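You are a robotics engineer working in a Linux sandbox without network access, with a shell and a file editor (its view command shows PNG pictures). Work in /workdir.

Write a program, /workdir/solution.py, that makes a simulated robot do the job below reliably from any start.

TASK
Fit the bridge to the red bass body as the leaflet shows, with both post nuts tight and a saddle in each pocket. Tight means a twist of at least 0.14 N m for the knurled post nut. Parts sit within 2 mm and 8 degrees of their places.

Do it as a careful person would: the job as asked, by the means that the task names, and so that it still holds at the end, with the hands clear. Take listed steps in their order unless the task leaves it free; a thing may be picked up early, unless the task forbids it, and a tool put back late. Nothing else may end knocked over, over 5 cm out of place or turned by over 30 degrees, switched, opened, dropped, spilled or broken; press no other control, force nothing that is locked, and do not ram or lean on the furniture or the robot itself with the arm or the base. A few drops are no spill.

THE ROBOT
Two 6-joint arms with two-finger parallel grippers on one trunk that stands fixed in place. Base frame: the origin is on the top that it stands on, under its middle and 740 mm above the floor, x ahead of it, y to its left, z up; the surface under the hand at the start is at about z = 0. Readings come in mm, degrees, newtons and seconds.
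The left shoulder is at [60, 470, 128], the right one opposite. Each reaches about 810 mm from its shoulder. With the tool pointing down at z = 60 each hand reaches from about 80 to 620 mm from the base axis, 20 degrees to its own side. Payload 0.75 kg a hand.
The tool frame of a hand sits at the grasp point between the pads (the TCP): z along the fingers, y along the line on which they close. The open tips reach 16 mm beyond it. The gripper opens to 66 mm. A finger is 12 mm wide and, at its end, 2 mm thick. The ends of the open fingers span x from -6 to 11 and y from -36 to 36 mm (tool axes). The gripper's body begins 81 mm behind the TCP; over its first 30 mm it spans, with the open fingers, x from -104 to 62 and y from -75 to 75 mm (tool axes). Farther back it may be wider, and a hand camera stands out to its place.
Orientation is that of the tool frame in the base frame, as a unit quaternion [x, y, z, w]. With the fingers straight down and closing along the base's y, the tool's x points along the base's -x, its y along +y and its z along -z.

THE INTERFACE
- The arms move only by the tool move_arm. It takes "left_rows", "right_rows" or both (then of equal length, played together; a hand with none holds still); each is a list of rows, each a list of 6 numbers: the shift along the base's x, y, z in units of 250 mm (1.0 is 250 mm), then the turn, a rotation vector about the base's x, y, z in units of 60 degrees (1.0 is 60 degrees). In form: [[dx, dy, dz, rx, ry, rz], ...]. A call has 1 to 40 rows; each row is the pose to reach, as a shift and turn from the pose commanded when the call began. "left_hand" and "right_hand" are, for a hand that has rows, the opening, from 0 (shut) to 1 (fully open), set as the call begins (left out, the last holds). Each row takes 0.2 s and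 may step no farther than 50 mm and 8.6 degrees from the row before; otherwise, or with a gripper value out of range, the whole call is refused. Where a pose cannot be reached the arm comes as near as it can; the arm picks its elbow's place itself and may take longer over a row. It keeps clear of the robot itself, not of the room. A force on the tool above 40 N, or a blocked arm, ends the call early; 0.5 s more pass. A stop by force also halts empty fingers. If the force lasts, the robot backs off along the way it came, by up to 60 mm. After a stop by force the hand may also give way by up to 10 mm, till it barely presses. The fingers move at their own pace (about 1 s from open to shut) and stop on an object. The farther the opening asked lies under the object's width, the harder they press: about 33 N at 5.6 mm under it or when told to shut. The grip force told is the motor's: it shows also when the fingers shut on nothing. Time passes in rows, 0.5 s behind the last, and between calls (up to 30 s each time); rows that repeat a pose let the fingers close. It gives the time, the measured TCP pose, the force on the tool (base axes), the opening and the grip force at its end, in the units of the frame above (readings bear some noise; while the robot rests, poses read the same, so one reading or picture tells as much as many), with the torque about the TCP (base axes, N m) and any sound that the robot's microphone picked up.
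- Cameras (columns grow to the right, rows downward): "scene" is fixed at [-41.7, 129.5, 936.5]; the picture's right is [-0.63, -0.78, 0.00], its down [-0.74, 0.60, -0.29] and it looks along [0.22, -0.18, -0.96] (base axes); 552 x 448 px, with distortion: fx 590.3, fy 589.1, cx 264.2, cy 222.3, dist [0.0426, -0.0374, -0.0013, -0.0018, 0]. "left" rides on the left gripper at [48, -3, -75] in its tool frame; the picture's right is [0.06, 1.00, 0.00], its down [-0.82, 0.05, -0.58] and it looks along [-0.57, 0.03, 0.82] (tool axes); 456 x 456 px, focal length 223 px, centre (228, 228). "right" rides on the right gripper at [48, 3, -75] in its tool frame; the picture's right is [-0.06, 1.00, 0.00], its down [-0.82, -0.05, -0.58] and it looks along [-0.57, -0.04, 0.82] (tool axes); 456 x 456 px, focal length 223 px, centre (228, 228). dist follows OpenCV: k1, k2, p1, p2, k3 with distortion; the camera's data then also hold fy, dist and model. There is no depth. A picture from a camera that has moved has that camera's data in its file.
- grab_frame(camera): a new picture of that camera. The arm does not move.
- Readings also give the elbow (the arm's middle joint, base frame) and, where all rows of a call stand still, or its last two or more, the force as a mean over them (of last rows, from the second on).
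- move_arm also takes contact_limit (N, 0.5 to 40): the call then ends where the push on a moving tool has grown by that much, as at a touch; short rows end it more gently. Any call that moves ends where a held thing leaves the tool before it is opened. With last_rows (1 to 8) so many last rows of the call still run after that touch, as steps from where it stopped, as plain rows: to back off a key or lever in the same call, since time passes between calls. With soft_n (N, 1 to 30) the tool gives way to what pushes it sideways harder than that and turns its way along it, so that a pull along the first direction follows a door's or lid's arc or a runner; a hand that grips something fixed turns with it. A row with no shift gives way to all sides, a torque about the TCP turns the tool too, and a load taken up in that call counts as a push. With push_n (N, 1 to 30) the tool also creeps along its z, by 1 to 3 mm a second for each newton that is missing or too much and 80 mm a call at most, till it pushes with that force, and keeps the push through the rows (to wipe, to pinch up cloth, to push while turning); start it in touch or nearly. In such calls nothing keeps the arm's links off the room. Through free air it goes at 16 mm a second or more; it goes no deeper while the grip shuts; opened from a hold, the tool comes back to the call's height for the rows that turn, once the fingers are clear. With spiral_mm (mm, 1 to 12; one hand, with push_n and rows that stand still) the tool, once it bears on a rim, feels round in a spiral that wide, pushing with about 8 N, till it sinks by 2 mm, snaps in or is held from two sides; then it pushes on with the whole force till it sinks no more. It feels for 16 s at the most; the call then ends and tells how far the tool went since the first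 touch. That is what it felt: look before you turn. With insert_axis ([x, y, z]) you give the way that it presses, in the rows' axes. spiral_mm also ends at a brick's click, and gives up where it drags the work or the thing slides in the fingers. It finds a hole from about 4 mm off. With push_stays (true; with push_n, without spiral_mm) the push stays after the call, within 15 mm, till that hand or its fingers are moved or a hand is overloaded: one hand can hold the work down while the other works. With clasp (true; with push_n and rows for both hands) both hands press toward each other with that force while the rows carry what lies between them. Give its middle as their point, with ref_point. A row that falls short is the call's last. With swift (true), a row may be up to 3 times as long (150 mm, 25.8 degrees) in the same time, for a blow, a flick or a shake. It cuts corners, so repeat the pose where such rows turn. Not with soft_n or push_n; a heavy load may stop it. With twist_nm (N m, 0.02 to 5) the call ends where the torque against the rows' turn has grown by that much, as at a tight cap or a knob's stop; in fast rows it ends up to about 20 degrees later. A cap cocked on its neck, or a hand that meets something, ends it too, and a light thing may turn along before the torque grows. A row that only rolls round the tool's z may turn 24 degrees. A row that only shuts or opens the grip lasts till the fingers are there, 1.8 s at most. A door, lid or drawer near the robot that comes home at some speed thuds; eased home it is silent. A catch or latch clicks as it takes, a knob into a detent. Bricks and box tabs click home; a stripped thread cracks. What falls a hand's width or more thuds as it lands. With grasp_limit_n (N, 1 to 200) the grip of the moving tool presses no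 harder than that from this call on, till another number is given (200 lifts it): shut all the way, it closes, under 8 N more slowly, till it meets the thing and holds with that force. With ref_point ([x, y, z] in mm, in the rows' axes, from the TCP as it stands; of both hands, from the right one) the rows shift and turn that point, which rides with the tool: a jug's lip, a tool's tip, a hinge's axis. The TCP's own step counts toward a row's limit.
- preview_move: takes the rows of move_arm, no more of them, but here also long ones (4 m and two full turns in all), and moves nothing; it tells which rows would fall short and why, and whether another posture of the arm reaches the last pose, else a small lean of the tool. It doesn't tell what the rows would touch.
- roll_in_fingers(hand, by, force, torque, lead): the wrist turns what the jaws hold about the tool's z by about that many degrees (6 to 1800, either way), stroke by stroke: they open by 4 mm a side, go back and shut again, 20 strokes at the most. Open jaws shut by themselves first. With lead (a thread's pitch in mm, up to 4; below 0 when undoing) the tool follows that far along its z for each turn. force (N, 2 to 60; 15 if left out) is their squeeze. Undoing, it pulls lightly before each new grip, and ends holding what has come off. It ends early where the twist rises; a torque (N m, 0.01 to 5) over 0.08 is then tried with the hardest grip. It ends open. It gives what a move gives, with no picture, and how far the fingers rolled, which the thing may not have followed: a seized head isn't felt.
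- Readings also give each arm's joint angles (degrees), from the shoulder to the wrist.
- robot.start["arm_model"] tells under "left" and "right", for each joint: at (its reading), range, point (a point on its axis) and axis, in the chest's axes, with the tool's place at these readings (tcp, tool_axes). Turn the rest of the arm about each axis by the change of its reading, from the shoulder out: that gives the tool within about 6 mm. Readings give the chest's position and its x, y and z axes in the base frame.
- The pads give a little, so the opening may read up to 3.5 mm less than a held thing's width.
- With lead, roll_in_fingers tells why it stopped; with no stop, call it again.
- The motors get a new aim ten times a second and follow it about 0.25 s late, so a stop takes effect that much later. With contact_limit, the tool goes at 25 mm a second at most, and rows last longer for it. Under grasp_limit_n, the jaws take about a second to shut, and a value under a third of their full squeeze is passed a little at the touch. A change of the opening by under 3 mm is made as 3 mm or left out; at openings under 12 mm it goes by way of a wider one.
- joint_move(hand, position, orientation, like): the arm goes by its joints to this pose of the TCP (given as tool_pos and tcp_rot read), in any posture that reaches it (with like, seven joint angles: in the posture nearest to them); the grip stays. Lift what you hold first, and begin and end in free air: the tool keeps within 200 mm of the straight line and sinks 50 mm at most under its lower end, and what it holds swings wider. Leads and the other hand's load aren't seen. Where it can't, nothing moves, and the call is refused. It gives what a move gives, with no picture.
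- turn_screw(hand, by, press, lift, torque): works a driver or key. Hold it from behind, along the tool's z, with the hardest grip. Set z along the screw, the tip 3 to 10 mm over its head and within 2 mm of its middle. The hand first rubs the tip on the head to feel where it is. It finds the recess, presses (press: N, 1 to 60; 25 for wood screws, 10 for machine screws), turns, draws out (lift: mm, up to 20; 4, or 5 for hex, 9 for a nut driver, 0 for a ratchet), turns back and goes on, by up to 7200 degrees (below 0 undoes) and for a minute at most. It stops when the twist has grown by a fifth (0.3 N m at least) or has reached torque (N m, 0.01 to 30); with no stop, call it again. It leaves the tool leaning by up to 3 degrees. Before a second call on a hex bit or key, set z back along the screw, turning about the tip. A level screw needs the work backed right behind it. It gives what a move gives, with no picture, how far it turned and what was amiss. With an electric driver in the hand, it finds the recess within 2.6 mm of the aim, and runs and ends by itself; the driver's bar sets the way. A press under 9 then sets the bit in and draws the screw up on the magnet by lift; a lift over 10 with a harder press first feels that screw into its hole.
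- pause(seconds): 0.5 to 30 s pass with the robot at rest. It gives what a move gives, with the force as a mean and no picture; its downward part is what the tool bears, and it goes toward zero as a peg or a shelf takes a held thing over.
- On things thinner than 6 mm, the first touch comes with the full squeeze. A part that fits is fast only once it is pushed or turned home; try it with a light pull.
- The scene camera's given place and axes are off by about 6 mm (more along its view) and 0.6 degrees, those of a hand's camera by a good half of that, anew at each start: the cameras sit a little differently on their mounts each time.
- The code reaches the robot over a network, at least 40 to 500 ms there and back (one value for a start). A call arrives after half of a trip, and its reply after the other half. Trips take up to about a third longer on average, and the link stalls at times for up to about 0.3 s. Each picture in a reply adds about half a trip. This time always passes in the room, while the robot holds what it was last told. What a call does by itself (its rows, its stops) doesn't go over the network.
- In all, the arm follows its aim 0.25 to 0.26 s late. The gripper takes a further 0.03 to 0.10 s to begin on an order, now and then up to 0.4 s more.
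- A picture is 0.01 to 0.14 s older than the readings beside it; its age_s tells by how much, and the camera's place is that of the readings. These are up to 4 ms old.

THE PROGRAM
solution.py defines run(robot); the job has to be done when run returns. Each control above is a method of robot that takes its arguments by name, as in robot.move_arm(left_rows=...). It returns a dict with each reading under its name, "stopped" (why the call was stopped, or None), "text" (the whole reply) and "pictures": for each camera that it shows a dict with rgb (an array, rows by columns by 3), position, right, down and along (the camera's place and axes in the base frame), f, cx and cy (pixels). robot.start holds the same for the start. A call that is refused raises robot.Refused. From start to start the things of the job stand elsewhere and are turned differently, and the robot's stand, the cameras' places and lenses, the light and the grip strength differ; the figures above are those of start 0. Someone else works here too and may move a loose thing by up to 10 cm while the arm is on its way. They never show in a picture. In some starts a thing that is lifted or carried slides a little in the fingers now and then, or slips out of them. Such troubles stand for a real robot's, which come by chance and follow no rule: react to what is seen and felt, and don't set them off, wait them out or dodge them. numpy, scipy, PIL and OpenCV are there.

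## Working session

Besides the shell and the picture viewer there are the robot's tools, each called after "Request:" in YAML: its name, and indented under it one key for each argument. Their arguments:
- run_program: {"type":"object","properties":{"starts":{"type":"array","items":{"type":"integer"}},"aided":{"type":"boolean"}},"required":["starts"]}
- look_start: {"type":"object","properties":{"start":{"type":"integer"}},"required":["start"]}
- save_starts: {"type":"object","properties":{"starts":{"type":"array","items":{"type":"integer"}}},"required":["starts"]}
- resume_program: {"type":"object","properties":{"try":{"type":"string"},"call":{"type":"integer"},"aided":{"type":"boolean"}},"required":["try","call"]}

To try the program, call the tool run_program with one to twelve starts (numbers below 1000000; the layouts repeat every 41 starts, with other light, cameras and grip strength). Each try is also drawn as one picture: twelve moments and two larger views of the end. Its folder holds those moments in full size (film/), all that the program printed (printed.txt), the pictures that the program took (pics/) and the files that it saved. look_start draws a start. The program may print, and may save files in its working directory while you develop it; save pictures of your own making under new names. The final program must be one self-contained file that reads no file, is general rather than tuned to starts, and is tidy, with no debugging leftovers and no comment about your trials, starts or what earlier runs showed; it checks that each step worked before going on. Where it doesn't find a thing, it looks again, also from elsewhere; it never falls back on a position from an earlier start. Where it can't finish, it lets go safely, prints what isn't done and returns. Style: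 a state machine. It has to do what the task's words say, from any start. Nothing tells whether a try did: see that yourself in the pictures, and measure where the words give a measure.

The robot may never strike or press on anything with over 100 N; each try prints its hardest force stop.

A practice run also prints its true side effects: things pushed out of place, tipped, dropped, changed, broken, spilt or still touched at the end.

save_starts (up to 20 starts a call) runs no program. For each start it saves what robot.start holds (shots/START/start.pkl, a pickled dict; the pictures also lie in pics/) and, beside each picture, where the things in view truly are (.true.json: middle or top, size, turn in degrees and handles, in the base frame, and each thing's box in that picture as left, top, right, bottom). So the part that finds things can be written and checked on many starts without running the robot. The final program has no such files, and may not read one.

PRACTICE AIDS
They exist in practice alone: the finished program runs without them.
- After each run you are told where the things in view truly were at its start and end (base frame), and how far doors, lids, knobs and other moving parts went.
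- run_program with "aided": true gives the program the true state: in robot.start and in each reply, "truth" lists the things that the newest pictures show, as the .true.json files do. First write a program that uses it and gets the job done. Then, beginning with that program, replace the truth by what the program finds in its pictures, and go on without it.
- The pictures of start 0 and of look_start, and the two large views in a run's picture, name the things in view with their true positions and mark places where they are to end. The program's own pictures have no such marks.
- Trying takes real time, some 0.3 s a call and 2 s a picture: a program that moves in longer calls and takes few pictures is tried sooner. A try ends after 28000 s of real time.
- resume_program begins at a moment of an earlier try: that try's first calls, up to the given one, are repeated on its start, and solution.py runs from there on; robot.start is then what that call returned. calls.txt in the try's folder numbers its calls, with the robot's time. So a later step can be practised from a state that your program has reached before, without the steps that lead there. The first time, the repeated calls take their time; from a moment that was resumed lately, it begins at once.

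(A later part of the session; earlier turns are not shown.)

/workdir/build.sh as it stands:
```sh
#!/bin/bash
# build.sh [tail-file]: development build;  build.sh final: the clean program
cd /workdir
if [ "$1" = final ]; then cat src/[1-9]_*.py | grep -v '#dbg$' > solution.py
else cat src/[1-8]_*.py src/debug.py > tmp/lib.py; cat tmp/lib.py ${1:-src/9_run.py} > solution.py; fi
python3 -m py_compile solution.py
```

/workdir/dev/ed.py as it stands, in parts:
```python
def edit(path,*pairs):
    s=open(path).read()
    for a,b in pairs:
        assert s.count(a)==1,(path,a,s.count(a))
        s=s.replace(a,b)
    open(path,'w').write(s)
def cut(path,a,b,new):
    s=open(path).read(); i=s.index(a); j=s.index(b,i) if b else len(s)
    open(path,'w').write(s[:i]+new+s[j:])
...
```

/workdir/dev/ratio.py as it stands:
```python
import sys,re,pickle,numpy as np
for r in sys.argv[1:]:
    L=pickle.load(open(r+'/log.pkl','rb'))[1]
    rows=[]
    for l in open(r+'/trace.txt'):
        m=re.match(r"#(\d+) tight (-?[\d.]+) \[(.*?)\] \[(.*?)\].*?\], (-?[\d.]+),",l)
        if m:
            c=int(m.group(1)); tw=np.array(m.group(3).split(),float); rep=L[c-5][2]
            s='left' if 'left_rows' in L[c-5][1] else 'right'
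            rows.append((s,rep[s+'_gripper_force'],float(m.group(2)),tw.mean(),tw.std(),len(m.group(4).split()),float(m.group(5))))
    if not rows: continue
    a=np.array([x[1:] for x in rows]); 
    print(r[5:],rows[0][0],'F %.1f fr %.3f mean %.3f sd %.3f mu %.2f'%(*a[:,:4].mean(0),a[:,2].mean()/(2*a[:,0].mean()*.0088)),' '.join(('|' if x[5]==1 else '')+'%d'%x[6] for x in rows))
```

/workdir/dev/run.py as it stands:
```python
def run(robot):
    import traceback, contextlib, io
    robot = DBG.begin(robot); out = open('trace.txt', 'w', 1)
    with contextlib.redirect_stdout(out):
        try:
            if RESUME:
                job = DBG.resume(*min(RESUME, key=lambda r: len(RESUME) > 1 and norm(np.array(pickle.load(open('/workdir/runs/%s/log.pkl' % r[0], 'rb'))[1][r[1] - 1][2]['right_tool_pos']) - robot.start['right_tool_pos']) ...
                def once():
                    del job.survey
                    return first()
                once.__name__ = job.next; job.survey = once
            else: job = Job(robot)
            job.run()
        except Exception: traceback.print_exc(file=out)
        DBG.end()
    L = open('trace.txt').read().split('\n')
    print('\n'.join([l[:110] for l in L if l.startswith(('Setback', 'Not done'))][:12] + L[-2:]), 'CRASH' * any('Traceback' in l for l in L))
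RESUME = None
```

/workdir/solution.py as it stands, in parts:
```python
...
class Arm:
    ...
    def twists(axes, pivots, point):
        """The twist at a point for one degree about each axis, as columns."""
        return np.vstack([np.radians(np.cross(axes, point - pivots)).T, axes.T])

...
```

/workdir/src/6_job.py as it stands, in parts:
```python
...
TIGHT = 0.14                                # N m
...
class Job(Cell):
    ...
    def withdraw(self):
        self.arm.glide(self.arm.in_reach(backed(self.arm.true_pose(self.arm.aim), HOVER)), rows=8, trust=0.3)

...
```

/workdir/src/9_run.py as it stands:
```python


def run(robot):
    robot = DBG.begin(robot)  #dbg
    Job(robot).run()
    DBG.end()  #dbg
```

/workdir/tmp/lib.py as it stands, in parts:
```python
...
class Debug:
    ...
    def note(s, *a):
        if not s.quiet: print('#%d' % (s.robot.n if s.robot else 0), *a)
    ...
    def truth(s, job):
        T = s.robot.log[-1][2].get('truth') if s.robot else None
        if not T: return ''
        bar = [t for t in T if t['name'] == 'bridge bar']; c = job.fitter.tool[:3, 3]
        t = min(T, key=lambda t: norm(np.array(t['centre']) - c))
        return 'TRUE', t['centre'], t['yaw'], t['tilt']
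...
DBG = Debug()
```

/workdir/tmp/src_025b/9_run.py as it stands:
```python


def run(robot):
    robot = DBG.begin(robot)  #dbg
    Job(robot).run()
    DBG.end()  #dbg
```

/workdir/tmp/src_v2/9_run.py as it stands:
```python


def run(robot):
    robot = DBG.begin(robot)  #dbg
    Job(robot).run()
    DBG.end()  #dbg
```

```bash
cd /workdir && sed -n 1,100p src/6_job.py | cut -c1-170; sed -n 448,490p src/6_job.py; grep -n "TIGHT\|twists" src/*.py | cut -c1-160; grep -n "class Slot" -A22 src/*.py; cat dev/ed.py
```

```text
# ------------------------------------------------------------------ the state machine

# how far above its place a part first meets the posts or the pocket's rim
ENTRY = {'bar': POST_TOP - WHEEL_TOP, 'nut': POST_TOP - WHEEL_TOP - BAR_TOP, 'saddle': POCKET_DEPTH}
THREAD = 3.5                                # how far above its place the thread's start stops a nut
STROKE = 168.                               # the wrist turns a nut from minus this angle to plus this angle
TIGHT = 0.14                                # N m
MOST_STROKES = 14                           # twice as many as the post's thread takes
MOST_STATES = 80                            # that may go into one part


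class Job(Cell):
    """Each state is a method that returns the next state, or raises a Setback."""

    def __init__(self, robot):
        super().__init__(robot)
        self.surveys = self.searches = self.heading = 0

    def run(self):
        state, spent = self.survey, Counter()
        while state:
            spent[self.slot] += 1
            if spent[self.slot] > MOST_STATES or self.surveys > 6 or self.searches > 2:
                state = self.finish
            try:
                DBG.state(self, state)  #dbg
                state = state()
            except (Setback, self.robot.Refused) as setback:
                print('Setback:', setback)
                state = {self.finish: None, self.recover: self.survey}.get(state, self.recover)
        for slot in self.slots:
            if not slot.filled:
                print(f'Not done: the {slot.kind} at {slot.pose[0, 3]:+.0f} mm along the bridge.')

    # ---- finding things

    def survey(self):
        """Looks the table over with both hands' cameras, calibrates the arms, and maps what stands about."""
        self.body, self.parts, views = None, [], {arm: [] for arm in self.arms}
        inward = 25 * (self.surveys % 3)
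        self.surveys += 1
        for arm in (self.right, self.left) if self.held is None else (self.arm,):
            side = np.sign(arm.shoulder[1])
            for x, y, lean in ((450, 190, 25), (430, 170, 0), (280, 170, 0), (120, 170, 0)):
                self.travel(arm, shift(x - inward, side * (y - inward), 235) @ turn(y=-lean) @ DOWN,
                            opening=FULL_OPENING if self.held is None else None)
                views[arm].append(arm.look())
            if self.held is None:
                self.find_fingers(views[arm])
            for view in views[arm]:
                self.sight_body(view)
        if self.body is None:
            self.seek_body(views)
        if self.held is None:
            helper, self.fitter = sorted(self.arms, key=lambda arm: arm.stretch(self.body.pose @ DOWN))
            middle, distances = placed(self.body.pose, [0, -40, 45]), range(260, 420, 20)
            for arm, headings in ((self.fitter, (0, 90, -90, 180)), (helper, (0, -35, 35))):
                views[arm] += [self.sight_body(view) for view in self.views_of(arm, middle, headings, distances[:6])]
                if arm is helper and self.parts:
                    nearest = sorted((part.middle for part in self.parts), key=lambda p: norm(p - helper.shoulder))
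                    views[arm] += self.views_of(arm, np.mean(nearest[:3], axis=0), (0, 90, -90), distances)
                for view in views[arm][::-1]:
                    self.sight_parts(view)
        for part in list(self.parts):
            self.enter(part, part.pose)
        self.terrain = Terrain()
        for arm in self.arms:
            if sum(sighting.arm is arm for sighting in self.calibration.sightings) > 3:
                for view in views[arm]:
                    self.notice(view)
        self.terrain.build(self.body.pose, self.slots)
        DBG.world(self)  #dbg
        return self.choose if self.held is None else self.set_down

    def seek_body(self, views):
        """Looks for the body's marks from more sides, over the middle of what these pictures show red."""
        cells = Terrain.CELLS + [0, 0, BODY_TOP]
        red = np.any([view.lookup(view.colours().red, view.project(cells)) for arm in views for view in views[arm]], 0)
        if red.any():
            middle = np.median(cells[red], axis=0)
            arm = self.nearer_arm(middle)
            for view in self.views_of(arm, middle, (0, 90, -90, 45, -45, 180), range(300, 420, 20)):
                views[arm].append(self.sight_body(view))
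                if self.body:
                    return
        raise Setback('the body is not in sight')

    def nearer_arm(self, target):
        if self.held is not None:
            return self.arm
        return max(self.arms, key=lambda arm: min(0, 540 - norm(target - arm.shoulder)) + 40 * (arm is self.arm))

    def views_of(self, arm, target, headings, distances, ahead=22):
        """Pictures of a target from those of these sides that the arm can reach."""
        for heading in headings:
            T = self.viewpoint(arm, target, distances, heading, ahead)
            if T is not None:
                self.travel(arm, T, opening=FULL_OPENING if self.held is None else None)
            raise Setback('the nut is off its post')

    def screw(self):
        """Runs the nut down, a stroke of the wrist at a time, till the twist rises."""
        self.slot.strokes += 1
        if self.slot.strokes > MOST_STROKES:
            self.doubt(self.slot, FLIPPED)
            raise Setback('the nut turns without going down')
        self.get_round_nut(-STROKE, 0.7, 3.2)
        self.shut_on_nut()
        stopped = self.fitter.roll(STROKE, 10, twist_nm=0.1)
        self.open_fingers()
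        return self.tighten if stopped else self.screw

    def tighten(self):
        """Takes the nut low and with the pads' middle, and turns it on in small steps, measuring the twist.

        The fingers slip in the end; the nearer that is to the twist wanted, the more often they go at it again.
        """
        arm, slot, twists = self.fitter, self.slot, []
        self.get_round_nut(-110 + 47 * ((len(slot.twists) + 1) % 4), 2.2, 2.2)
        friction = np.mean([arm.nudge() for _ in range(7)])
        self.shut_on_nut()
        while len(twists) < 24 and sum(twist > TIGHT / 2 for twist in twists) < 14:
            twists.append(arm.nudge() - friction)
        self.open_fingers()
        slot.twists.append(np.convolve(twists, np.ones(3) / 3, 'valid').max())
        DBG.note('tight', round(friction, 3), np.array(twists), np.array(slot.twists), arm.reply[arm.side + '_gripper_force'], DBG.truth(self))  #dbg
        shares = np.array(slot.twists) / TIGHT
        if shares[-1] < 0.6 and (shares > 0.6).sum() < 2:
            return self.screw
        if (shares > 1.4).sum() < 1 and (shares > 1.2).sum() < 2 and (shares > 1).sum() < 5 and len(shares) < 14:
            return self.tighten
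        if shares.max() < 1:
            print(f'Not sure: the fingers slip on a nut at {max(slot.twists):.2f} N m.')
        slot.filled = True
        self.withdraw()
        return self.choose

    # ---- ending, and setbacks

    def review(self):
        """Looks at the finished bridge from several sides, till each nut and saddle has been seen in its place."""
src/2_vision.py:467:        twists = np.array([between(fit.pose, X) for fit in fits])
src/2_vision.py:469:        X = moved(X, np.linalg.solve(weights.sum(axis=0), np.einsum('nij,nj->i', weights, twists)))
src/2_vision.py:470:    strays = 0.08 * np.maximum(0, norm(twists[:, :3]) - 1.5) + 0.06 * (not flat)
src/3_arm.py:53:    def twists(axes, pivots, point):
src/3_arm.py:63:            J = self.twists(axes, pivots, reached[:3, 3])
src/4_world.py:66:        slopes = np.c_[arm.twists(axes, pivots, seen[:3, 3]), np.eye(6)[:, :3],
src/4_world.py:68:                       arm.twists(tool[:3, :3].T, (tool @ FINGERTIPS)[:3, 3], seen[:3, 3]), -np.eye(6)[:, PLANAR]]
src/5_cell.py:35:        self.started, self.filled, self.strokes, self.twists = False, False, 0, []
src/6_job.py:9:TIGHT = 0.14                                # N m
src/6_job.py:467:        arm, slot, twists = self.fitter, self.slot, []
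src/6_job.py:468:        self.get_round_nut(-110 + 47 * ((len(slot.twists) + 1) % 4), 2.2, 2.2)
src/6_job.py:471:        while len(twists) < 24 and sum(twist > TIGHT / 2 for twist in twists) < 14:
src/6_job.py:472:            twists.append(arm.nudge() - friction)
src/6_job.py:474:        slot.twists.append(np.convolve(twists, np.ones(3) / 3, 'valid').max())
src/6_job.py:475:        DBG.note('tight', round(friction, 3), np.array(twists), np.array(slot.twists), arm.reply[arm.side + '_gripper_force'], DBG.truth(self))
src/6_job.py:476:        shares = np.array(slot.twists) / TIGHT
src/6_job.py:482:            print(f'Not sure: the fingers slip on a nut at {max(slot.twists):.2f} N m.')
src/5_cell.py:27:class Slot:
src/5_cell.py-28-    """A part's place, in the body's frame.  A nut is `started` once it hangs on its thread."""
src/5_cell.py-29-
src/5_cell.py-30-    def __init__(self, kind, x, y, z):
src/5_cell.py-31-        self.kind, self.pose = kind, shift(x, y, z)
src/5_cell.py-32-        self.reset()
src/5_cell.py-33-
src/5_cell.py-34-    def reset(self):
src/5_cell.py-35-        self.started, self.filled, self.strokes, self.twists = False, False, 0, []
src/5_cell.py-36-
src/5_cell.py-37-
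src/5_cell.py-38-class Cell:
src/5_cell.py-39-    """The robot and what it knows of the table.
src/5_cell.py-40-
src/5_cell.py-41-    `parts` are the loose parts, `part` is the one in work, `held` its pose in the tool's frame while it is
src/5_cell.py-42-    held.  `mirages` are places where something proved not to be a part.
src/5_cell.py-43-    """
src/5_cell.py-44-
src/5_cell.py-45-    def __init__(self, robot):
src/5_cell.py-46-        self.robot = robot
src/5_cell.py-47-        self.left, self.right = self.arms = [Arm(robot, side) for side in ('left', 'right')]
src/5_cell.py-48-        self.arm = self.fitter = self.right
src/5_cell.py-49-        self.calibration = Calibration(self.arms)
def edit(path,*pairs):
    s=open(path).read()
    for a,b in pairs:
        assert s.count(a)==1,(path,a,s.count(a))
        s=s.replace(a,b)
    open(path,'w').write(s)
def cut(path,a,b,new):
    s=open(path).read(); i=s.index(a); j=s.index(b,i) if b else len(s)
    open(path,'w').write(s[:i]+new+s[j:])
G,V,A,W,C,J=['/workdir/src/'+n for n in ('1_geometry.py','2_vision.py','3_arm.py','4_world.py','5_cell.py','6_job.py')]
```

```bash
cd /workdir && python3 - <<'E'
exec(open('dev/ed.py').read())
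edit(J,("""TIGHT = 0.14                                # N m
""","""TIGHT = 0.14                                # N m
ROUND_GAIN = 0.009                          # N m that a further round of tightening adds
"""),
("""        The fingers slip in the end; the nearer that is to the twist wanted, the more often they go at it again.
""","""        The fingers slip in the end, yet each round works the nut on a little.  The motors tell the twist only
        roughly, so the rounds go on till it is well beyond the one wanted; the fewer the rounds, the farther.
"""))
cut(J,"        slot.twists.append(np.convolve","        slot.filled = True\n        self.withdraw()\n        return self.choose\n\n    # ---- ending",
"""        slot.twists.append(np.convolve(twists, np.ones(3) / 3, 'valid').max())
        DBG.note('tight', round(friction, 3), np.array(twists), np.array(slot.twists), arm.reply[arm.side + '_gripper_force'], DBG.truth(self))  #dbg
        rounds, usual, most = len(slot.twists), np.median(slot.twists), max(slot.twists)
        if rounds < 3 and slot.twists[-1] < 0.6 * TIGHT:
            slot.twists = []
            return self.screw
        if usual + ROUND_GAIN * (rounds - 1) < TIGHT + 0.08 + 0.06 / rounds:
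            return self.tighten
        verdict = 'Tight' if most >= TIGHT else 'Not sure'
        print(f'{verdict}: a nut took {usual:.2f} N m as a rule and {most:.2f} at most (rounds: {rounds}).')
""")
E
sed -n 462,492p src/6_job.py | cut -c1-150; ./build.sh final && awk 'length>120' solution.py; ./build.sh dev/run.py
```

```text
    def tighten(self):
        """Takes the nut low and with the pads' middle, and turns it on in small steps, measuring the twist.

        The fingers slip in the end, yet each round works the nut on a little.  The motors tell the twist only
        roughly, so the rounds go on till it is well beyond the one wanted; the fewer the rounds, the farther.
        """
        arm, slot, twists = self.fitter, self.slot, []
        self.get_round_nut(-110 + 47 * ((len(slot.twists) + 1) % 4), 2.2, 2.2)
        friction = np.mean([arm.nudge() for _ in range(7)])
        self.shut_on_nut()
        while len(twists) < 24 and sum(twist > TIGHT / 2 for twist in twists) < 14:
            twists.append(arm.nudge() - friction)
        self.open_fingers()
        slot.twists.append(np.convolve(twists, np.ones(3) / 3, 'valid').max())
        DBG.note('tight', round(friction, 3), np.array(twists), np.array(slot.twists), arm.reply[arm.side + '_gripper_force'], DBG.truth(self))  #dbg
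        rounds, usual, most = len(slot.twists), np.median(slot.twists), max(slot.twists)
        if rounds < 3 and slot.twists[-1] < 0.6 * TIGHT:
            slot.twists = []
            return self.screw
        if usual + ROUND_GAIN * (rounds - 1) < TIGHT + 0.08 + 0.06 / rounds:
            return self.tighten
        verdict = 'Tight' if most >= TIGHT else 'Not sure'
        print(f'{verdict}: a nut took {usual:.2f} N m as a rule and {most:.2f} at most (rounds: {rounds}).')
        slot.filled = True
        self.withdraw()
        return self.choose

    # ---- ending, and setbacks

    def review(self):
```

Request:
run_program:
  starts: [4099,24,131,126,100,39,134,103]
  aided: true

```text
start 4099: the program ran to its end; ended at 2177 s after 968 calls; force stops 0; side effects: none; picture: runs/061_start4099/film.png
truly, at the start (base frame, mm): bridge bar middle [467.0, -108.0, 5.0], turned -89.0 degrees; brass saddle middle [139.0, -30.0, 8.0], turned -97.0 degrees; brass saddle middle [118.0, -74.0, 8.0], turned 124.0 degrees; brass saddle middle [377.0, -47.0, 8.0], turned 117.0 degrees; brass saddle middle [222.0, -75.0, 8.0], turned 88.0 degrees; knurled post nut middle [275.0, -78.0, 5.0], turned 87.0 degrees; knurled post nut middle [131.0, -256.0, 5.0], turned -67.0 degrees; alnico bar middle [358.0, 485.0, 18.0], turned -90.0 degrees; red bass body middle [383.0, -374.0, 32.0], turned -90.0 degrees; brass base plate middle [283.0, 485.0, 26.0], turned -90.0 degrees; pickup leaflet middle [642.0, 300.0, 133.0], turned -90.0 degrees; bridge leaflet middle [646.0, -216.0, 133.0], turned -90.0 degrees; pole piece middle [301.0, 161.0, 19.0], turned 90.0 degrees; pole piece middle [265.0, 161.0, 19.0], turned 90.0 degrees
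truly, at the end (base frame, mm): bridge bar middle [380.0, -240.0, 52.0], turned -90.0 degrees; brass saddle middle [351.0, -237.0, 60.0], turned -90.0 degrees; brass saddle middle [371.0, -239.0, 60.0], turned 91.0 degrees; brass saddle middle [389.0, -241.0, 60.0], turned 90.0 degrees; brass saddle middle [409.0, -243.0, 60.0], turned 90.0 degrees; knurled post nut middle [330.0, -241.0, 62.0], turned -120.0 degrees; knurled post nut middle [430.0, -239.0, 62.0], turned 95.0 degrees; red bass body middle [381.0, -374.0, 32.0], turned -89.0 degrees; alnico bar middle [358.0, 485.0, 18.0], turned -90.0 degrees; brass base plate middle [283.0, 485.0, 26.0], turned -90.0 degrees; pole piece middle [301.0, 161.0, 19.0], turned 90.0 degrees; pole piece middle [265.0, 161.0, 19.0], turned 90.0 degrees; pole piece middle [301.0, 127.0, 19.0], turned 90.0 degrees; pickup leaflet middle [642.0, 300.0, 133.0], turned -90.0 degrees; pole piece middle [265.0, 127.0, 19.0], turned 90.0 degrees; wound coil middle [368.0, 110.0, 6.0], turned -88.0 degrees
calls 968 real s 2962 cpu 29

start 24: the program ran to its end; ended at 2457 s after 1010 calls; force stops 0; side effects: none; picture: runs/061_start24/film.png
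truly, at the start (base frame, mm): bridge bar middle [354.0, -111.0, 5.0], turned -83.0 degrees; brass saddle middle [462.0, -21.0, 8.0], turned -124.0 degrees; brass saddle middle [514.0, -2.0, 8.0], turned -8.0 degrees; brass saddle middle [184.0, -44.0, 8.0], turned 82.0 degrees; brass saddle middle [167.0, -112.0, 8.0], turned 117.0 degrees; knurled post nut middle [397.0, -39.0, 5.0], turned 143.0 degrees; knurled post nut middle [453.0, 32.0, 5.0], turned 100.0 degrees; pole piece middle [301.0, 59.0, 19.0], turned 90.0 degrees; pole piece middle [301.0, 93.0, 19.0], turned 90.0 degrees; pole piece middle [301.0, 127.0, 19.0], turned 90.0 degrees; pole piece middle [265.0, 59.0, 19.0], turned 90.0 degrees; pole piece middle [265.0, 93.0, 19.0], turned 90.0 degrees; wound coil middle [368.0, 110.0, 6.0], turned -88.0 degrees; pole piece middle [265.0, 127.0, 19.0], turned 90.0 degrees; pole piece middle [301.0, 161.0, 19.0], turned 90.0 degrees; wound coil middle [428.0, 110.0, 6.0], turned -93.0 degrees
truly, at the end (base frame, mm): bridge bar middle [380.0, -240.0, 52.0], turned -90.0 degrees; brass saddle middle [370.0, -239.0, 60.0], turned -90.0 degrees; brass saddle middle [352.0, -237.0, 60.0], turned 90.0 degrees; brass saddle middle [409.0, -242.0, 60.0], turned 90.0 degrees; brass saddle middle [389.0, -241.0, 60.0], turned 90.0 degrees; knurled post nut middle [430.0, -240.0, 62.0], turned -93.0 degrees; knurled post nut middle [330.0, -241.0, 62.0], turned -21.0 degrees; red bass body middle [381.0, -374.0, 32.0], turned -90.0 degrees; brass base plate middle [283.0, 485.0, 26.0], turned -90.0 degrees; alnico bar middle [358.0, 485.0, 18.0], turned -90.0 degrees; pole piece middle [301.0, 161.0, 19.0], turned 90.0 degrees; pole piece middle [265.0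, 161.0, 19.0], turned 90.0 degrees; pole piece middle [301.0, 127.0, 19.0], turned 90.0 degrees; pole piece middle [265.0, 127.0, 19.0], turned 90.0 degrees; pickup leaflet middle [642.0, 300.0, 133.0], turned -90.0 degrees; wound coil middle [368.0, 110.0, 6.0], turned -88.0 degrees
calls 1010 real s 3178 cpu 38

start 131: the program ran to its end; ended at 2784 s after 1101 calls; force stops 0; side effects: none; picture: runs/061_start131/film.png
truly, at the start (base frame, mm): bridge bar middle [468.0, -19.0, 5.0], turned -86.0 degrees; brass saddle middle [296.0, -28.0, 8.0], turned -119.0 degrees; brass saddle middle [329.0, 88.0, 8.0], turned 162.0 degrees; brass saddle middle [200.0, 4.0, 8.0], turned 155.0 degrees; knurled post nut middle [401.0, 69.0, 5.0], turned 80.0 degrees; knurled post nut middle [373.0, 5.0, 5.0], turned -52.0 degrees; pole piece middle [301.0, 159.0, 19.0], turned 90.0 degrees; pole piece middle [265.0, 159.0, 19.0], turned 90.0 degrees; pole piece middle [301.0, 193.0, 19.0], turned 90.0 degrees; pole piece middle [265.0, 193.0, 19.0], turned 90.0 degrees; pole piece middle [301.0, 227.0, 19.0], turned 90.0 degrees; wound coil middle [368.0, 210.0, 6.0], turned -88.0 degrees; pole piece middle [265.0, 227.0, 19.0], turned 90.0 degrees; wound coil middle [428.0, 210.0, 6.0], turned -93.0 degrees; pole piece middle [301.0, 261.0, 19.0], turned 90.0 degrees; pole piece middle [265.0, 261.0, 19.0], turned 90.0 degrees
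truly, at the end (base frame, mm): bridge bar middle [382.0, -139.0, 52.0], turned -90.0 degrees; brass saddle middle [392.0, -140.0, 60.0], turned 90.0 degrees; brass saddle middle [372.0, -138.0, 60.0], turned 90.0 degrees; brass saddle middle [354.0, -136.0, 60.0], turned -90.0 degrees; brass saddle middle [410.0, -142.0, 60.0], turned 90.0 degrees; knurled post nut middle [432.0, -139.0, 62.0], turned -96.0 degrees; knurled post nut middle [332.0, -140.0, 62.0], turned -72.0 degrees; pole piece middle [301.0, 261.0, 19.0], turned 90.0 degrees; pole piece middle [265.0, 261.0, 19.0], turned 90.0 degrees; red bass body middle [382.0, -274.0, 32.0], turned -90.0 degrees; pole piece middle [301.0, 227.0, 19.0], turned 90.0 degrees; pole piece middle [265.0, 227.0, 19.0], turned 90.0 degrees; pole piece middle [301.0, 193.0, 19.0], turned 90.0 degrees; wound coil middle [368.0, 210.0, 6.0], turned -88.0 degrees; pole piece middle [265.0, 193.0, 19.0], turned 90.0 degrees; wound coil middle [428.0, 210.0, 6.0], turned -93.0 degrees
Setback: the nut is not as it was
calls 1101 real s 3448 cpu 47

start 126: the program ran to its end; ended at 2551 s after 1011 calls; force stops 0; side effects: none; picture: runs/061_start126/film.png
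truly, at the start (base frame, mm): bridge bar middle [367.0, -84.0, 5.0], turned -112.0 degrees; brass saddle middle [217.0, -1.0, 8.0], turned 34.0 degrees; brass saddle middle [460.0, -111.0, 8.0], turned -110.0 degrees; brass saddle middle [472.0, -38.0, 8.0], turned 79.0 degrees; brass saddle middle [173.0, -174.0, 8.0], turned -31.0 degrees; knurled post nut middle [103.0, -78.0, 5.0], turned -93.0 degrees; knurled post nut middle [479.0, 7.0, 5.0], turned -99.0 degrees; alnico bar middle [358.0, 485.0, 18.0], turned -90.0 degrees; brass base plate middle [283.0, 485.0, 26.0], turned -90.0 degrees; pickup leaflet middle [642.0, 300.0, 133.0], turned -90.0 degrees; red bass body middle [383.0, -374.0, 32.0], turned -90.0 degrees; pole piece middle [301.0, 161.0, 19.0], turned 90.0 degrees; pole piece middle [265.0, 161.0, 19.0], turned 90.0 degrees; pole piece middle [301.0, 127.0, 19.0], turned 90.0 degrees; pole piece middle [265.0, 127.0, 19.0], turned 90.0 degrees; wound coil middle [368.0, 110.0, 6.0], turned -88.0 degrees
truly, at the end (base frame, mm): bridge bar middle [381.0, -240.0, 52.0], turned -90.0 degrees; brass saddle middle [390.0, -241.0, 60.0], turned 90.0 degrees; brass saddle middle [371.0, -239.0, 60.0], turned -90.0 degrees; brass saddle middle [352.0, -237.0, 60.0], turned 90.0 degrees; brass saddle middle [409.0, -243.0, 60.0], turned -89.0 degrees; knurled post nut middle [431.0, -240.0, 62.0], turned 75.0 degrees; knurled post nut middle [331.0, -241.0, 62.0], turned 93.0 degrees; red bass body middle [381.0, -375.0, 32.0], turned -90.0 degrees; brass base plate middle [283.0, 485.0, 26.0], turned -90.0 degrees; alnico bar middle [358.0, 485.0, 18.0], turned -90.0 degrees; pole piece middle [301.0, 161.0, 19.0], turned 90.0 degrees;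 pole piece middle [265.0, 161.0, 19.0], turned 90.0 degrees; pole piece middle [301.0, 127.0, 19.0], turned 90.0 degrees; pole piece middle [265.0, 127.0, 19.0], turned 90.0 degrees; pickup leaflet middle [642.0, 300.0, 133.0], turned -90.0 degrees; wound coil middle [368.0, 110.0, 6.0], turned -88.0 degrees
Setback: the right arm: stopped in row 9 (right hand): the held thing left the tool; the commanded pose is now
Setback: the right arm: stopped in row 40 (right hand): the held thing left the tool; the commanded pose is no
calls 1011 real s 3205 cpu 38

start 100: the program ran to its end; ended at 2224 s after 858 calls; force stops 0; side effects: none; picture: runs/061_start100/film.png
truly, at the start (base frame, mm): bridge bar middle [288.0, -94.0, 5.0], turned -62.0 degrees; brass saddle middle [55.0, -186.0, 8.0], turned -27.0 degrees; brass saddle middle [232.0, -178.0, 8.0], turned 63.0 degrees; brass saddle middle [436.0, -166.0, 8.0], turned -17.0 degrees; brass saddle middle [496.0, -26.0, 8.0], turned -101.0 degrees; knurled post nut middle [457.0, 46.0, 5.0], turned -86.0 degrees; knurled post nut middle [421.0, 18.0, 5.0], turned -86.0 degrees; wound coil middle [378.0, 60.0, 6.0], turned -93.0 degrees; wound coil middle [318.0, 60.0, 6.0], turned -88.0 degrees; pole piece middle [251.0, 43.0, 19.0], turned 90.0 degrees; pole piece middle [251.0, 9.0, 19.0], turned 90.0 degrees; pole piece middle [251.0, 77.0, 19.0], turned 90.0 degrees; pole piece middle [251.0, 111.0, 19.0], turned 90.0 degrees; pole piece middle [215.0, 43.0, 19.0], turned 90.0 degrees; pole piece middle [215.0, 9.0, 19.0], turned 90.0 degrees; pole piece middle [215.0, 77.0, 19.0], turned 90.0 degrees
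truly, at the end (base frame, mm): bridge bar middle [327.0, -290.0, 52.0], turned -89.0 degrees; brass saddle middle [298.0, -288.0, 60.0], turned -89.0 degrees; brass saddle middle [355.0, -293.0, 60.0], turned -89.0 degrees; brass saddle middle [336.0, -291.0, 60.0], turned -89.0 degrees; brass saddle middle [317.0, -289.0, 60.0], turned 91.0 degrees; knurled post nut middle [277.0, -292.0, 62.0], turned 60.0 degrees; knurled post nut middle [377.0, -290.0, 62.0], turned 103.0 degrees; red bass body middle [329.0, -425.0, 32.0], turned -89.0 degrees; bridge leaflet middle [600.0, -271.0, 133.0], turned -91.0 degrees; pickup leaflet middle [592.0, 250.0, 133.0], turned -90.0 degrees; pole piece middle [251.0, 111.0, 19.0], turned 90.0 degrees; pole piece middle [215.0, 111.0, 19.0], turned 90.0 degrees; pole piece middle [251.0, 77.0, 19.0], turned 90.0 degrees; pole piece middle [215.0, 77.0, 19.0], turned 90.0 degrees; wound coil middle [318.0, 60.0, 6.0], turned -88.0 degrees; wound coil middle [378.0, 60.0, 6.0], turned -93.0 degrees
Setback: the saddle is not as it was
calls 858 real s 2731 cpu 44

start 39: the program ran to its end; ended at 1504 s after 460 calls; force stops 0; side effects: none; picture: runs/061_start39/film.png
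truly, at the start (base frame, mm): bridge bar middle [473.0, -32.0, 5.0], turned -2.0 degrees; brass saddle middle [66.0, -252.0, 8.0], turned -117.0 degrees; brass saddle middle [207.0, -133.0, 8.0], turned 17.0 degrees; brass saddle middle [430.0, -174.0, 8.0], turned 122.0 degrees; brass saddle middle [426.0, -108.0, 8.0], turned -137.0 degrees; knurled post nut middle [242.0, -107.0, 5.0], turned -174.0 degrees; knurled post nut middle [144.0, -344.0, 5.0], turned -98.0 degrees; alnico bar middle [358.0, 435.0, 18.0], turned -90.0 degrees; red bass body middle [383.0, -424.0, 32.0], turned -90.0 degrees; brass base plate middle [283.0, 435.0, 26.0], turned -90.0 degrees; pickup leaflet middle [642.0, 250.0, 133.0], turned -90.0 degrees; bridge leaflet middle [642.0, -280.0, 133.0], turned -90.0 degrees
truly, at the end (base frame, mm): bridge bar middle [375.0, -290.0, 52.0], turned 91.0 degrees; brass saddle middle [346.0, -288.0, 60.0], turned -88.0 degrees; brass saddle middle [385.0, -291.0, 60.0], turned 91.0 degrees; brass saddle middle [365.0, -290.0, 60.0], turned 92.0 degrees; brass saddle middle [403.0, -293.0, 60.0], turned -88.0 degrees; knurled post nut middle [424.0, -289.0, 62.0], turned 18.0 degrees; knurled post nut middle [324.0, -292.0, 62.0], turned 48.0 degrees; red bass body middle [378.0, -425.0, 32.0], turned -88.0 degrees; alnico bar middle [358.0, 435.0, 18.0], turned -90.0 degrees; brass base plate middle [283.0, 435.0, 26.0], turned -90.0 degrees; bridge leaflet middle [642.0, -280.0, 133.0], turned -90.0 degrees; pickup leaflet middle [642.0, 250.0, 133.0], turned -90.0 degrees; pole piece middle [301.0, 77.0, 19.0], turned 90.0 degrees; pole piece middle [265.0, 77.0, 19.0], turned 90.0 degrees; wound coil middle [368.0, 60.0, 6.0],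 turned -88.0 degrees; pole piece middle [301.0, 43.0, 19.0], turned 90.0 degrees
Setback: the saddle is not as it was
calls 460 real s 1654 cpu 36

start 134: the program ran to its end; ended at 1483 s after 502 calls; force stops 0; side effects: none; picture: runs/061_start134/film.png
truly, at the start (base frame, mm): bridge bar middle [416.0, -43.0, 5.0], turned -65.0 degrees; brass saddle middle [262.0, -157.0, 8.0], turned 152.0 degrees; brass saddle middle [142.0, -80.0, 8.0], turned -100.0 degrees; brass saddle middle [305.0, -133.0, 8.0], turned 51.0 degrees; brass saddle middle [460.0, -119.0, 8.0], turned -173.0 degrees; knurled post nut middle [340.0, -173.0, 5.0], turned -79.0 degrees; knurled post nut middle [226.0, -142.0, 5.0], turned 92.0 degrees; alnico bar middle [308.0, 435.0, 18.0], turned -90.0 degrees; brass base plate middle [233.0, 435.0, 26.0], turned -90.0 degrees; pickup leaflet middle [592.0, 250.0, 133.0], turned -90.0 degrees; red bass body middle [333.0, -424.0, 32.0], turned -90.0 degrees; bridge leaflet middle [592.0, -280.0, 133.0], turned -90.0 degrees; pole piece middle [251.0, 9.0, 19.0], turned 90.0 degrees; pole piece middle [215.0, 9.0, 19.0], turned 90.0 degrees; pole piece middle [251.0, 111.0, 19.0], turned 90.0 degrees; pole piece middle [215.0, 111.0, 19.0], turned 90.0 degrees
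truly, at the end (base frame, mm): bridge bar middle [323.0, -291.0, 52.0], turned -88.0 degrees; brass saddle middle [314.0, -291.0, 60.0], turned 92.0 degrees; brass saddle middle [352.0, -293.0, 60.0], turned -88.0 degrees; brass saddle middle [333.0, -292.0, 60.0], turned 92.0 degrees; brass saddle middle [294.0, -289.0, 60.0], turned 91.0 degrees; knurled post nut middle [273.0, -293.0, 62.0], turned -157.0 degrees; knurled post nut middle [373.0, -290.0, 62.0], turned -72.0 degrees; red bass body middle [327.0, -426.0, 32.0], turned -88.0 degrees; alnico bar middle [308.0, 435.0, 18.0], turned -90.0 degrees; brass base plate middle [233.0, 435.0, 26.0], turned -90.0 degrees; bridge leaflet middle [592.0, -280.0, 133.0], turned -90.0 degrees; pickup leaflet middle [592.0, 250.0, 133.0], turned -90.0 degrees; pole piece middle [251.0, 111.0, 19.0], turned 90.0 degrees; pole piece middle [215.0, 111.0, 19.0], turned 90.0 degrees; pole piece middle [251.0, 77.0, 19.0], turned 90.0 degrees; pole piece middle [215.0, 77.0, 19.0], turned 90.0 degrees
Setback: the bar is not as it was
calls 502 real s 1746 cpu 23

start 103: the program ran to its end; ended at 1528 s after 550 calls; force stops 0; side effects: none; picture: runs/061_start103/film.png
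truly, at the start (base frame, mm): bridge bar middle [448.0, -112.0, 5.0], turned -95.0 degrees; brass saddle middle [231.0, -12.0, 8.0], turned 132.0 degrees; brass saddle middle [269.0, -116.0, 8.0], turned -121.0 degrees; brass saddle middle [370.0, -44.0, 8.0], turned 20.0 degrees; brass saddle middle [286.0, -74.0, 8.0], turned 125.0 degrees; knurled post nut middle [528.0, 10.0, 5.0], turned 85.0 degrees; knurled post nut middle [351.0, -87.0, 5.0], turned -105.0 degrees; pole piece middle [301.0, 59.0, 19.0], turned 90.0 degrees; pole piece middle [265.0, 59.0, 19.0], turned 90.0 degrees; pole piece middle [301.0, 93.0, 19.0], turned 90.0 degrees; pole piece middle [265.0, 93.0, 19.0], turned 90.0 degrees; pole piece middle [301.0, 127.0, 19.0], turned 90.0 degrees; pole piece middle [265.0, 127.0, 19.0], turned 90.0 degrees; wound coil middle [368.0, 110.0, 6.0], turned -88.0 degrees; pole piece middle [301.0, 161.0, 19.0], turned 90.0 degrees; pole piece middle [265.0, 161.0, 19.0], turned 90.0 degrees
truly, at the end (base frame, mm): bridge bar middle [376.0, -241.0, 52.0], turned -89.0 degrees; brass saddle middle [385.0, -242.0, 60.0], turned 92.0 degrees; brass saddle middle [367.0, -240.0, 60.0], turned -89.0 degrees; brass saddle middle [404.0, -244.0, 60.0], turned 91.0 degrees; brass saddle middle [347.0, -238.0, 60.0], turned 91.0 degrees; knurled post nut middle [326.0, -242.0, 62.0], turned -127.0 degrees; knurled post nut middle [426.0, -240.0, 62.0], turned 82.0 degrees; red bass body middle [379.0, -375.0, 32.0], turned -88.0 degrees; pole piece middle [301.0, 161.0, 19.0], turned 90.0 degrees; pole piece middle [265.0, 161.0, 19.0], turned 90.0 degrees; pole piece middle [301.0, 127.0, 19.0], turned 90.0 degrees; pole piece middle [265.0, 127.0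, 19.0], turned 90.0 degrees; pickup leaflet middle [642.0, 300.0, 133.0], turned -90.0 degrees; bridge leaflet middle [650.0, -269.0, 133.0], turned -91.0 degrees; wound coil middle [368.0, 110.0, 6.0], turned -88.0 degrees; pole piece middle [301.0, 93.0, 19.0], turned 90.0 degrees
calls 550 real s 1753 cpu 28
```

```bash
cd /workdir && ./build.sh final && python3 dev/ratio.py runs/061_* | sort -k4 -n; grep -H "^Tight\|^Not sure\|^Not done\|SOUND" runs/061_*/trace.txt | cut -c10-160; grep -n -B6 -A8 "^Setback" runs/061_start126/trace.txt | cut -c1-170
```

```text
061_start24 right F 20.9 fr 0.012 mean 0.089 sd 0.048 mu 0.24 |-86 -87 -88 -89 -90 -91 -92 -92 -93 -94 |-14 -15 -16 -17 -18 -19 -19 -20 -21
061_start100 right F 21.0 fr 0.029 mean 0.110 sd 0.050 mu 0.30 |110 109 108 107 106 105 104 104 103 102 |66 65 63 62 60
061_start131 right F 21.0 fr 0.016 mean 0.089 sd 0.045 mu 0.24 |-88 -89 -90 -91 -92 -93 -93 -94 -95 -96 -96 -97 |-67 -68 -69 -70 -71 -71 -71 -72
061_start4099 right F 22.1 fr 0.038 mean 0.079 sd 0.050 mu 0.20 |100 98 97 96 95 94 |-108 -109 -111 -112 -113 -114 -115 -116 -117 -118 -119 -119 -120
061_start126 right F 25.1 fr 0.023 mean 0.088 sd 0.053 mu 0.20 |84 83 82 80 79 78 77 76 76 75 74 |100 99 97 96 95 94 93
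061_start103 right F 30.1 fr 0.016 mean 0.139 sd 0.057 mu 0.26 |87 86 84 83 82 81 |-125 -127
061_start134 right F 33.0 fr 0.036 mean 0.146 sd 0.055 mu 0.25 |-64 -66 -69 -71 -72 -73 |-157
061_start39 right F 33.0 fr 0.008 mean 0.173 sd 0.069 mu 0.30 |22 19 17 |48
start100/trace.txt:Tight: a nut took 0.15 N m as a rule and 0.23 at most (rounds: 10).
start100/trace.txt:Tight: a nut took 0.21 N m as a rule and 0.22 at most (rounds: 5).
start103/trace.txt:Tight: a nut took 0.19 N m as a rule and 0.25 at most (rounds: 6).
start103/trace.txt:Tight: a nut took 0.25 N m as a rule and 0.26 at most (rounds: 2).
start126/trace.txt:Tight: a nut took 0.14 N m as a rule and 0.19 at most (rounds: 11).
start126/trace.txt:Tight: a nut took 0.18 N m as a rule and 0.22 at most (rounds: 7).
start131/trace.txt:Tight: a nut took 0.14 N m as a rule and 0.19 at most (rounds: 12).
start131/trace.txt:Tight: a nut took 0.16 N m as a rule and 0.21 at most (rounds: 8).
start134/trace.txt:Tight: a nut took 0.19 N m as a rule and 0.21 at most (rounds: 6).
start134/trace.txt:Tight: a nut took 0.33 N m as a rule and 0.33 at most (rounds: 1).
start24/trace.txt:Tight: a nut took 0.15 N m as a rule and 0.20 at most (rounds: 10).
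start24/trace.txt:Tight: a nut took 0.16 N m as a rule and 0.19 at most (rounds: 9).
start39/trace.txt:Tight: a nut took 0.24 N m as a rule and 0.30 at most (rounds: 3).
start39/trace.txt:Tight: a nut took 0.29 N m as a rule and 0.29 at most (rounds: 1).
start4099/trace.txt:Tight: a nut took 0.19 N m as a rule and 0.21 at most (rounds: 6).
start4099/trace.txt:Tight: a nut took 0.12 N m as a rule and 0.18 at most (rounds: 13).
26-#39 measure bar 246 0.99 0.99 [371.13 -81.47  -0.38  -0.12   0.16 158.07] 
27-#40   land [ 0.57 -0.71  1.3   0.29 -0.03 -0.11] [3.5 5.3 0. ]
28-#41   land [-0.08 -0.12  0.17  0.06  0.01 -0.11] [3.  3.9 0.1]
29-#42 measure bar 229 0.95 0.95 [371.16 -81.59  -0.55  -0.13   0.09 158.06] 
30-#42 grasp off [-0.16 -0.22  0.35  0.06  0.01 -0.09]
31-   #44 move_arm {} stopped: stopped in row 9 (right hand): the held thing left the tool; the commanded pose is now the measured one | 
32:Setback: the right arm: stopped in row 9 (right hand): the held thing left the tool; the commanded pose is now the measured one
33-#44 == recover 0
34-#47 == retrace 0
35-#49 new bar [369.13 -84.75   0.  ]
36-#49 == choose 0
37-#49 == examine 0
38-#56 judge [(0.98, 0, 0, 4), (0.98, 0, 0, 4), (0.98, 0, 0, 4), (0.98, 0, 0, 4)] [369.05 -84.7   -0.4   -0.02  -0.01 156.78] ('TRUE', [365.0, -87.0, 5.0], -113.0, 0)
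39-#56 == approach 0
40-#56 plan bar right 0.5 True [371.81 -85.89  17.3    0.    -0.   -23.22]
--
211-#573   land [ 0.5  -0.29  1.24  0.07  0.12 -0.14] [-2.8 -4.1 -0.7]
212-#574 measure nut 44 0.59 0.59 [381.15 -19.28  -1.12  -0.03  -0.12   0.04] 
213-#574 grasp off [ 0.71 -0.3   0.95  0.07  0.12 -0.14]
214-#577 in hand 36 0.77 0.77 change [-0.27 -0.07  0.71 -0.14 -0.56 -0.  ] at [ 0.97 -0.07 19.37] width 16.6
215-#577 == start_nut 2
216-   #578 move_arm {} stopped: stopped in row 40 (right hand): the held thing left the tool; the commanded pose is now the measured one | 
217:Setback: the right arm: stopped in row 40 (right hand): the held thing left the tool; the commanded pose is now the measured one
218-#578 == recover 2
219-#581 == retrace 2
220-#585 rummage nut 61 0.88 [ 336.54 -238.07   64.53    4.18   -5.92    2.92]
221-#585 == choose 2
222-#585 == examine 2
223-#592 site 214 0.99 [-0.44  0.72  0.65  0.16 -0.04  0.05]
224-#592 site 163 0.92 [ 0.32 -0.3  -0.57 -0.1  -0.01 -0.07]
225-#592 site 250 0.97 [ 0.19 -0.27 -0.24 -0.38  0.07 -0.11]
```

```bash
cd /workdir && ./build.sh final && cp solution.py final_062.py && md5sum solution.py && awk 'length>120' solution.py | wc -l; grep -c -i "dbg\|truth" solution.py; python3 -c "
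s=[20500+41*7*i+l for i,l in enumerate([0,2,5,9,12,17,20,23,27,30,33,36])]
print(s,[x%41 for x in s])"
```

```text
a8370ba87e8c4a24e13005a03355a051  solution.py
0
0
[20500, 20789, 21079, 21370, 21660, 21952, 22242, 22532, 22823, 23113, 23403, 23693] [0, 2, 5, 9, 12, 17, 20, 23, 27, 30, 33, 36]
```

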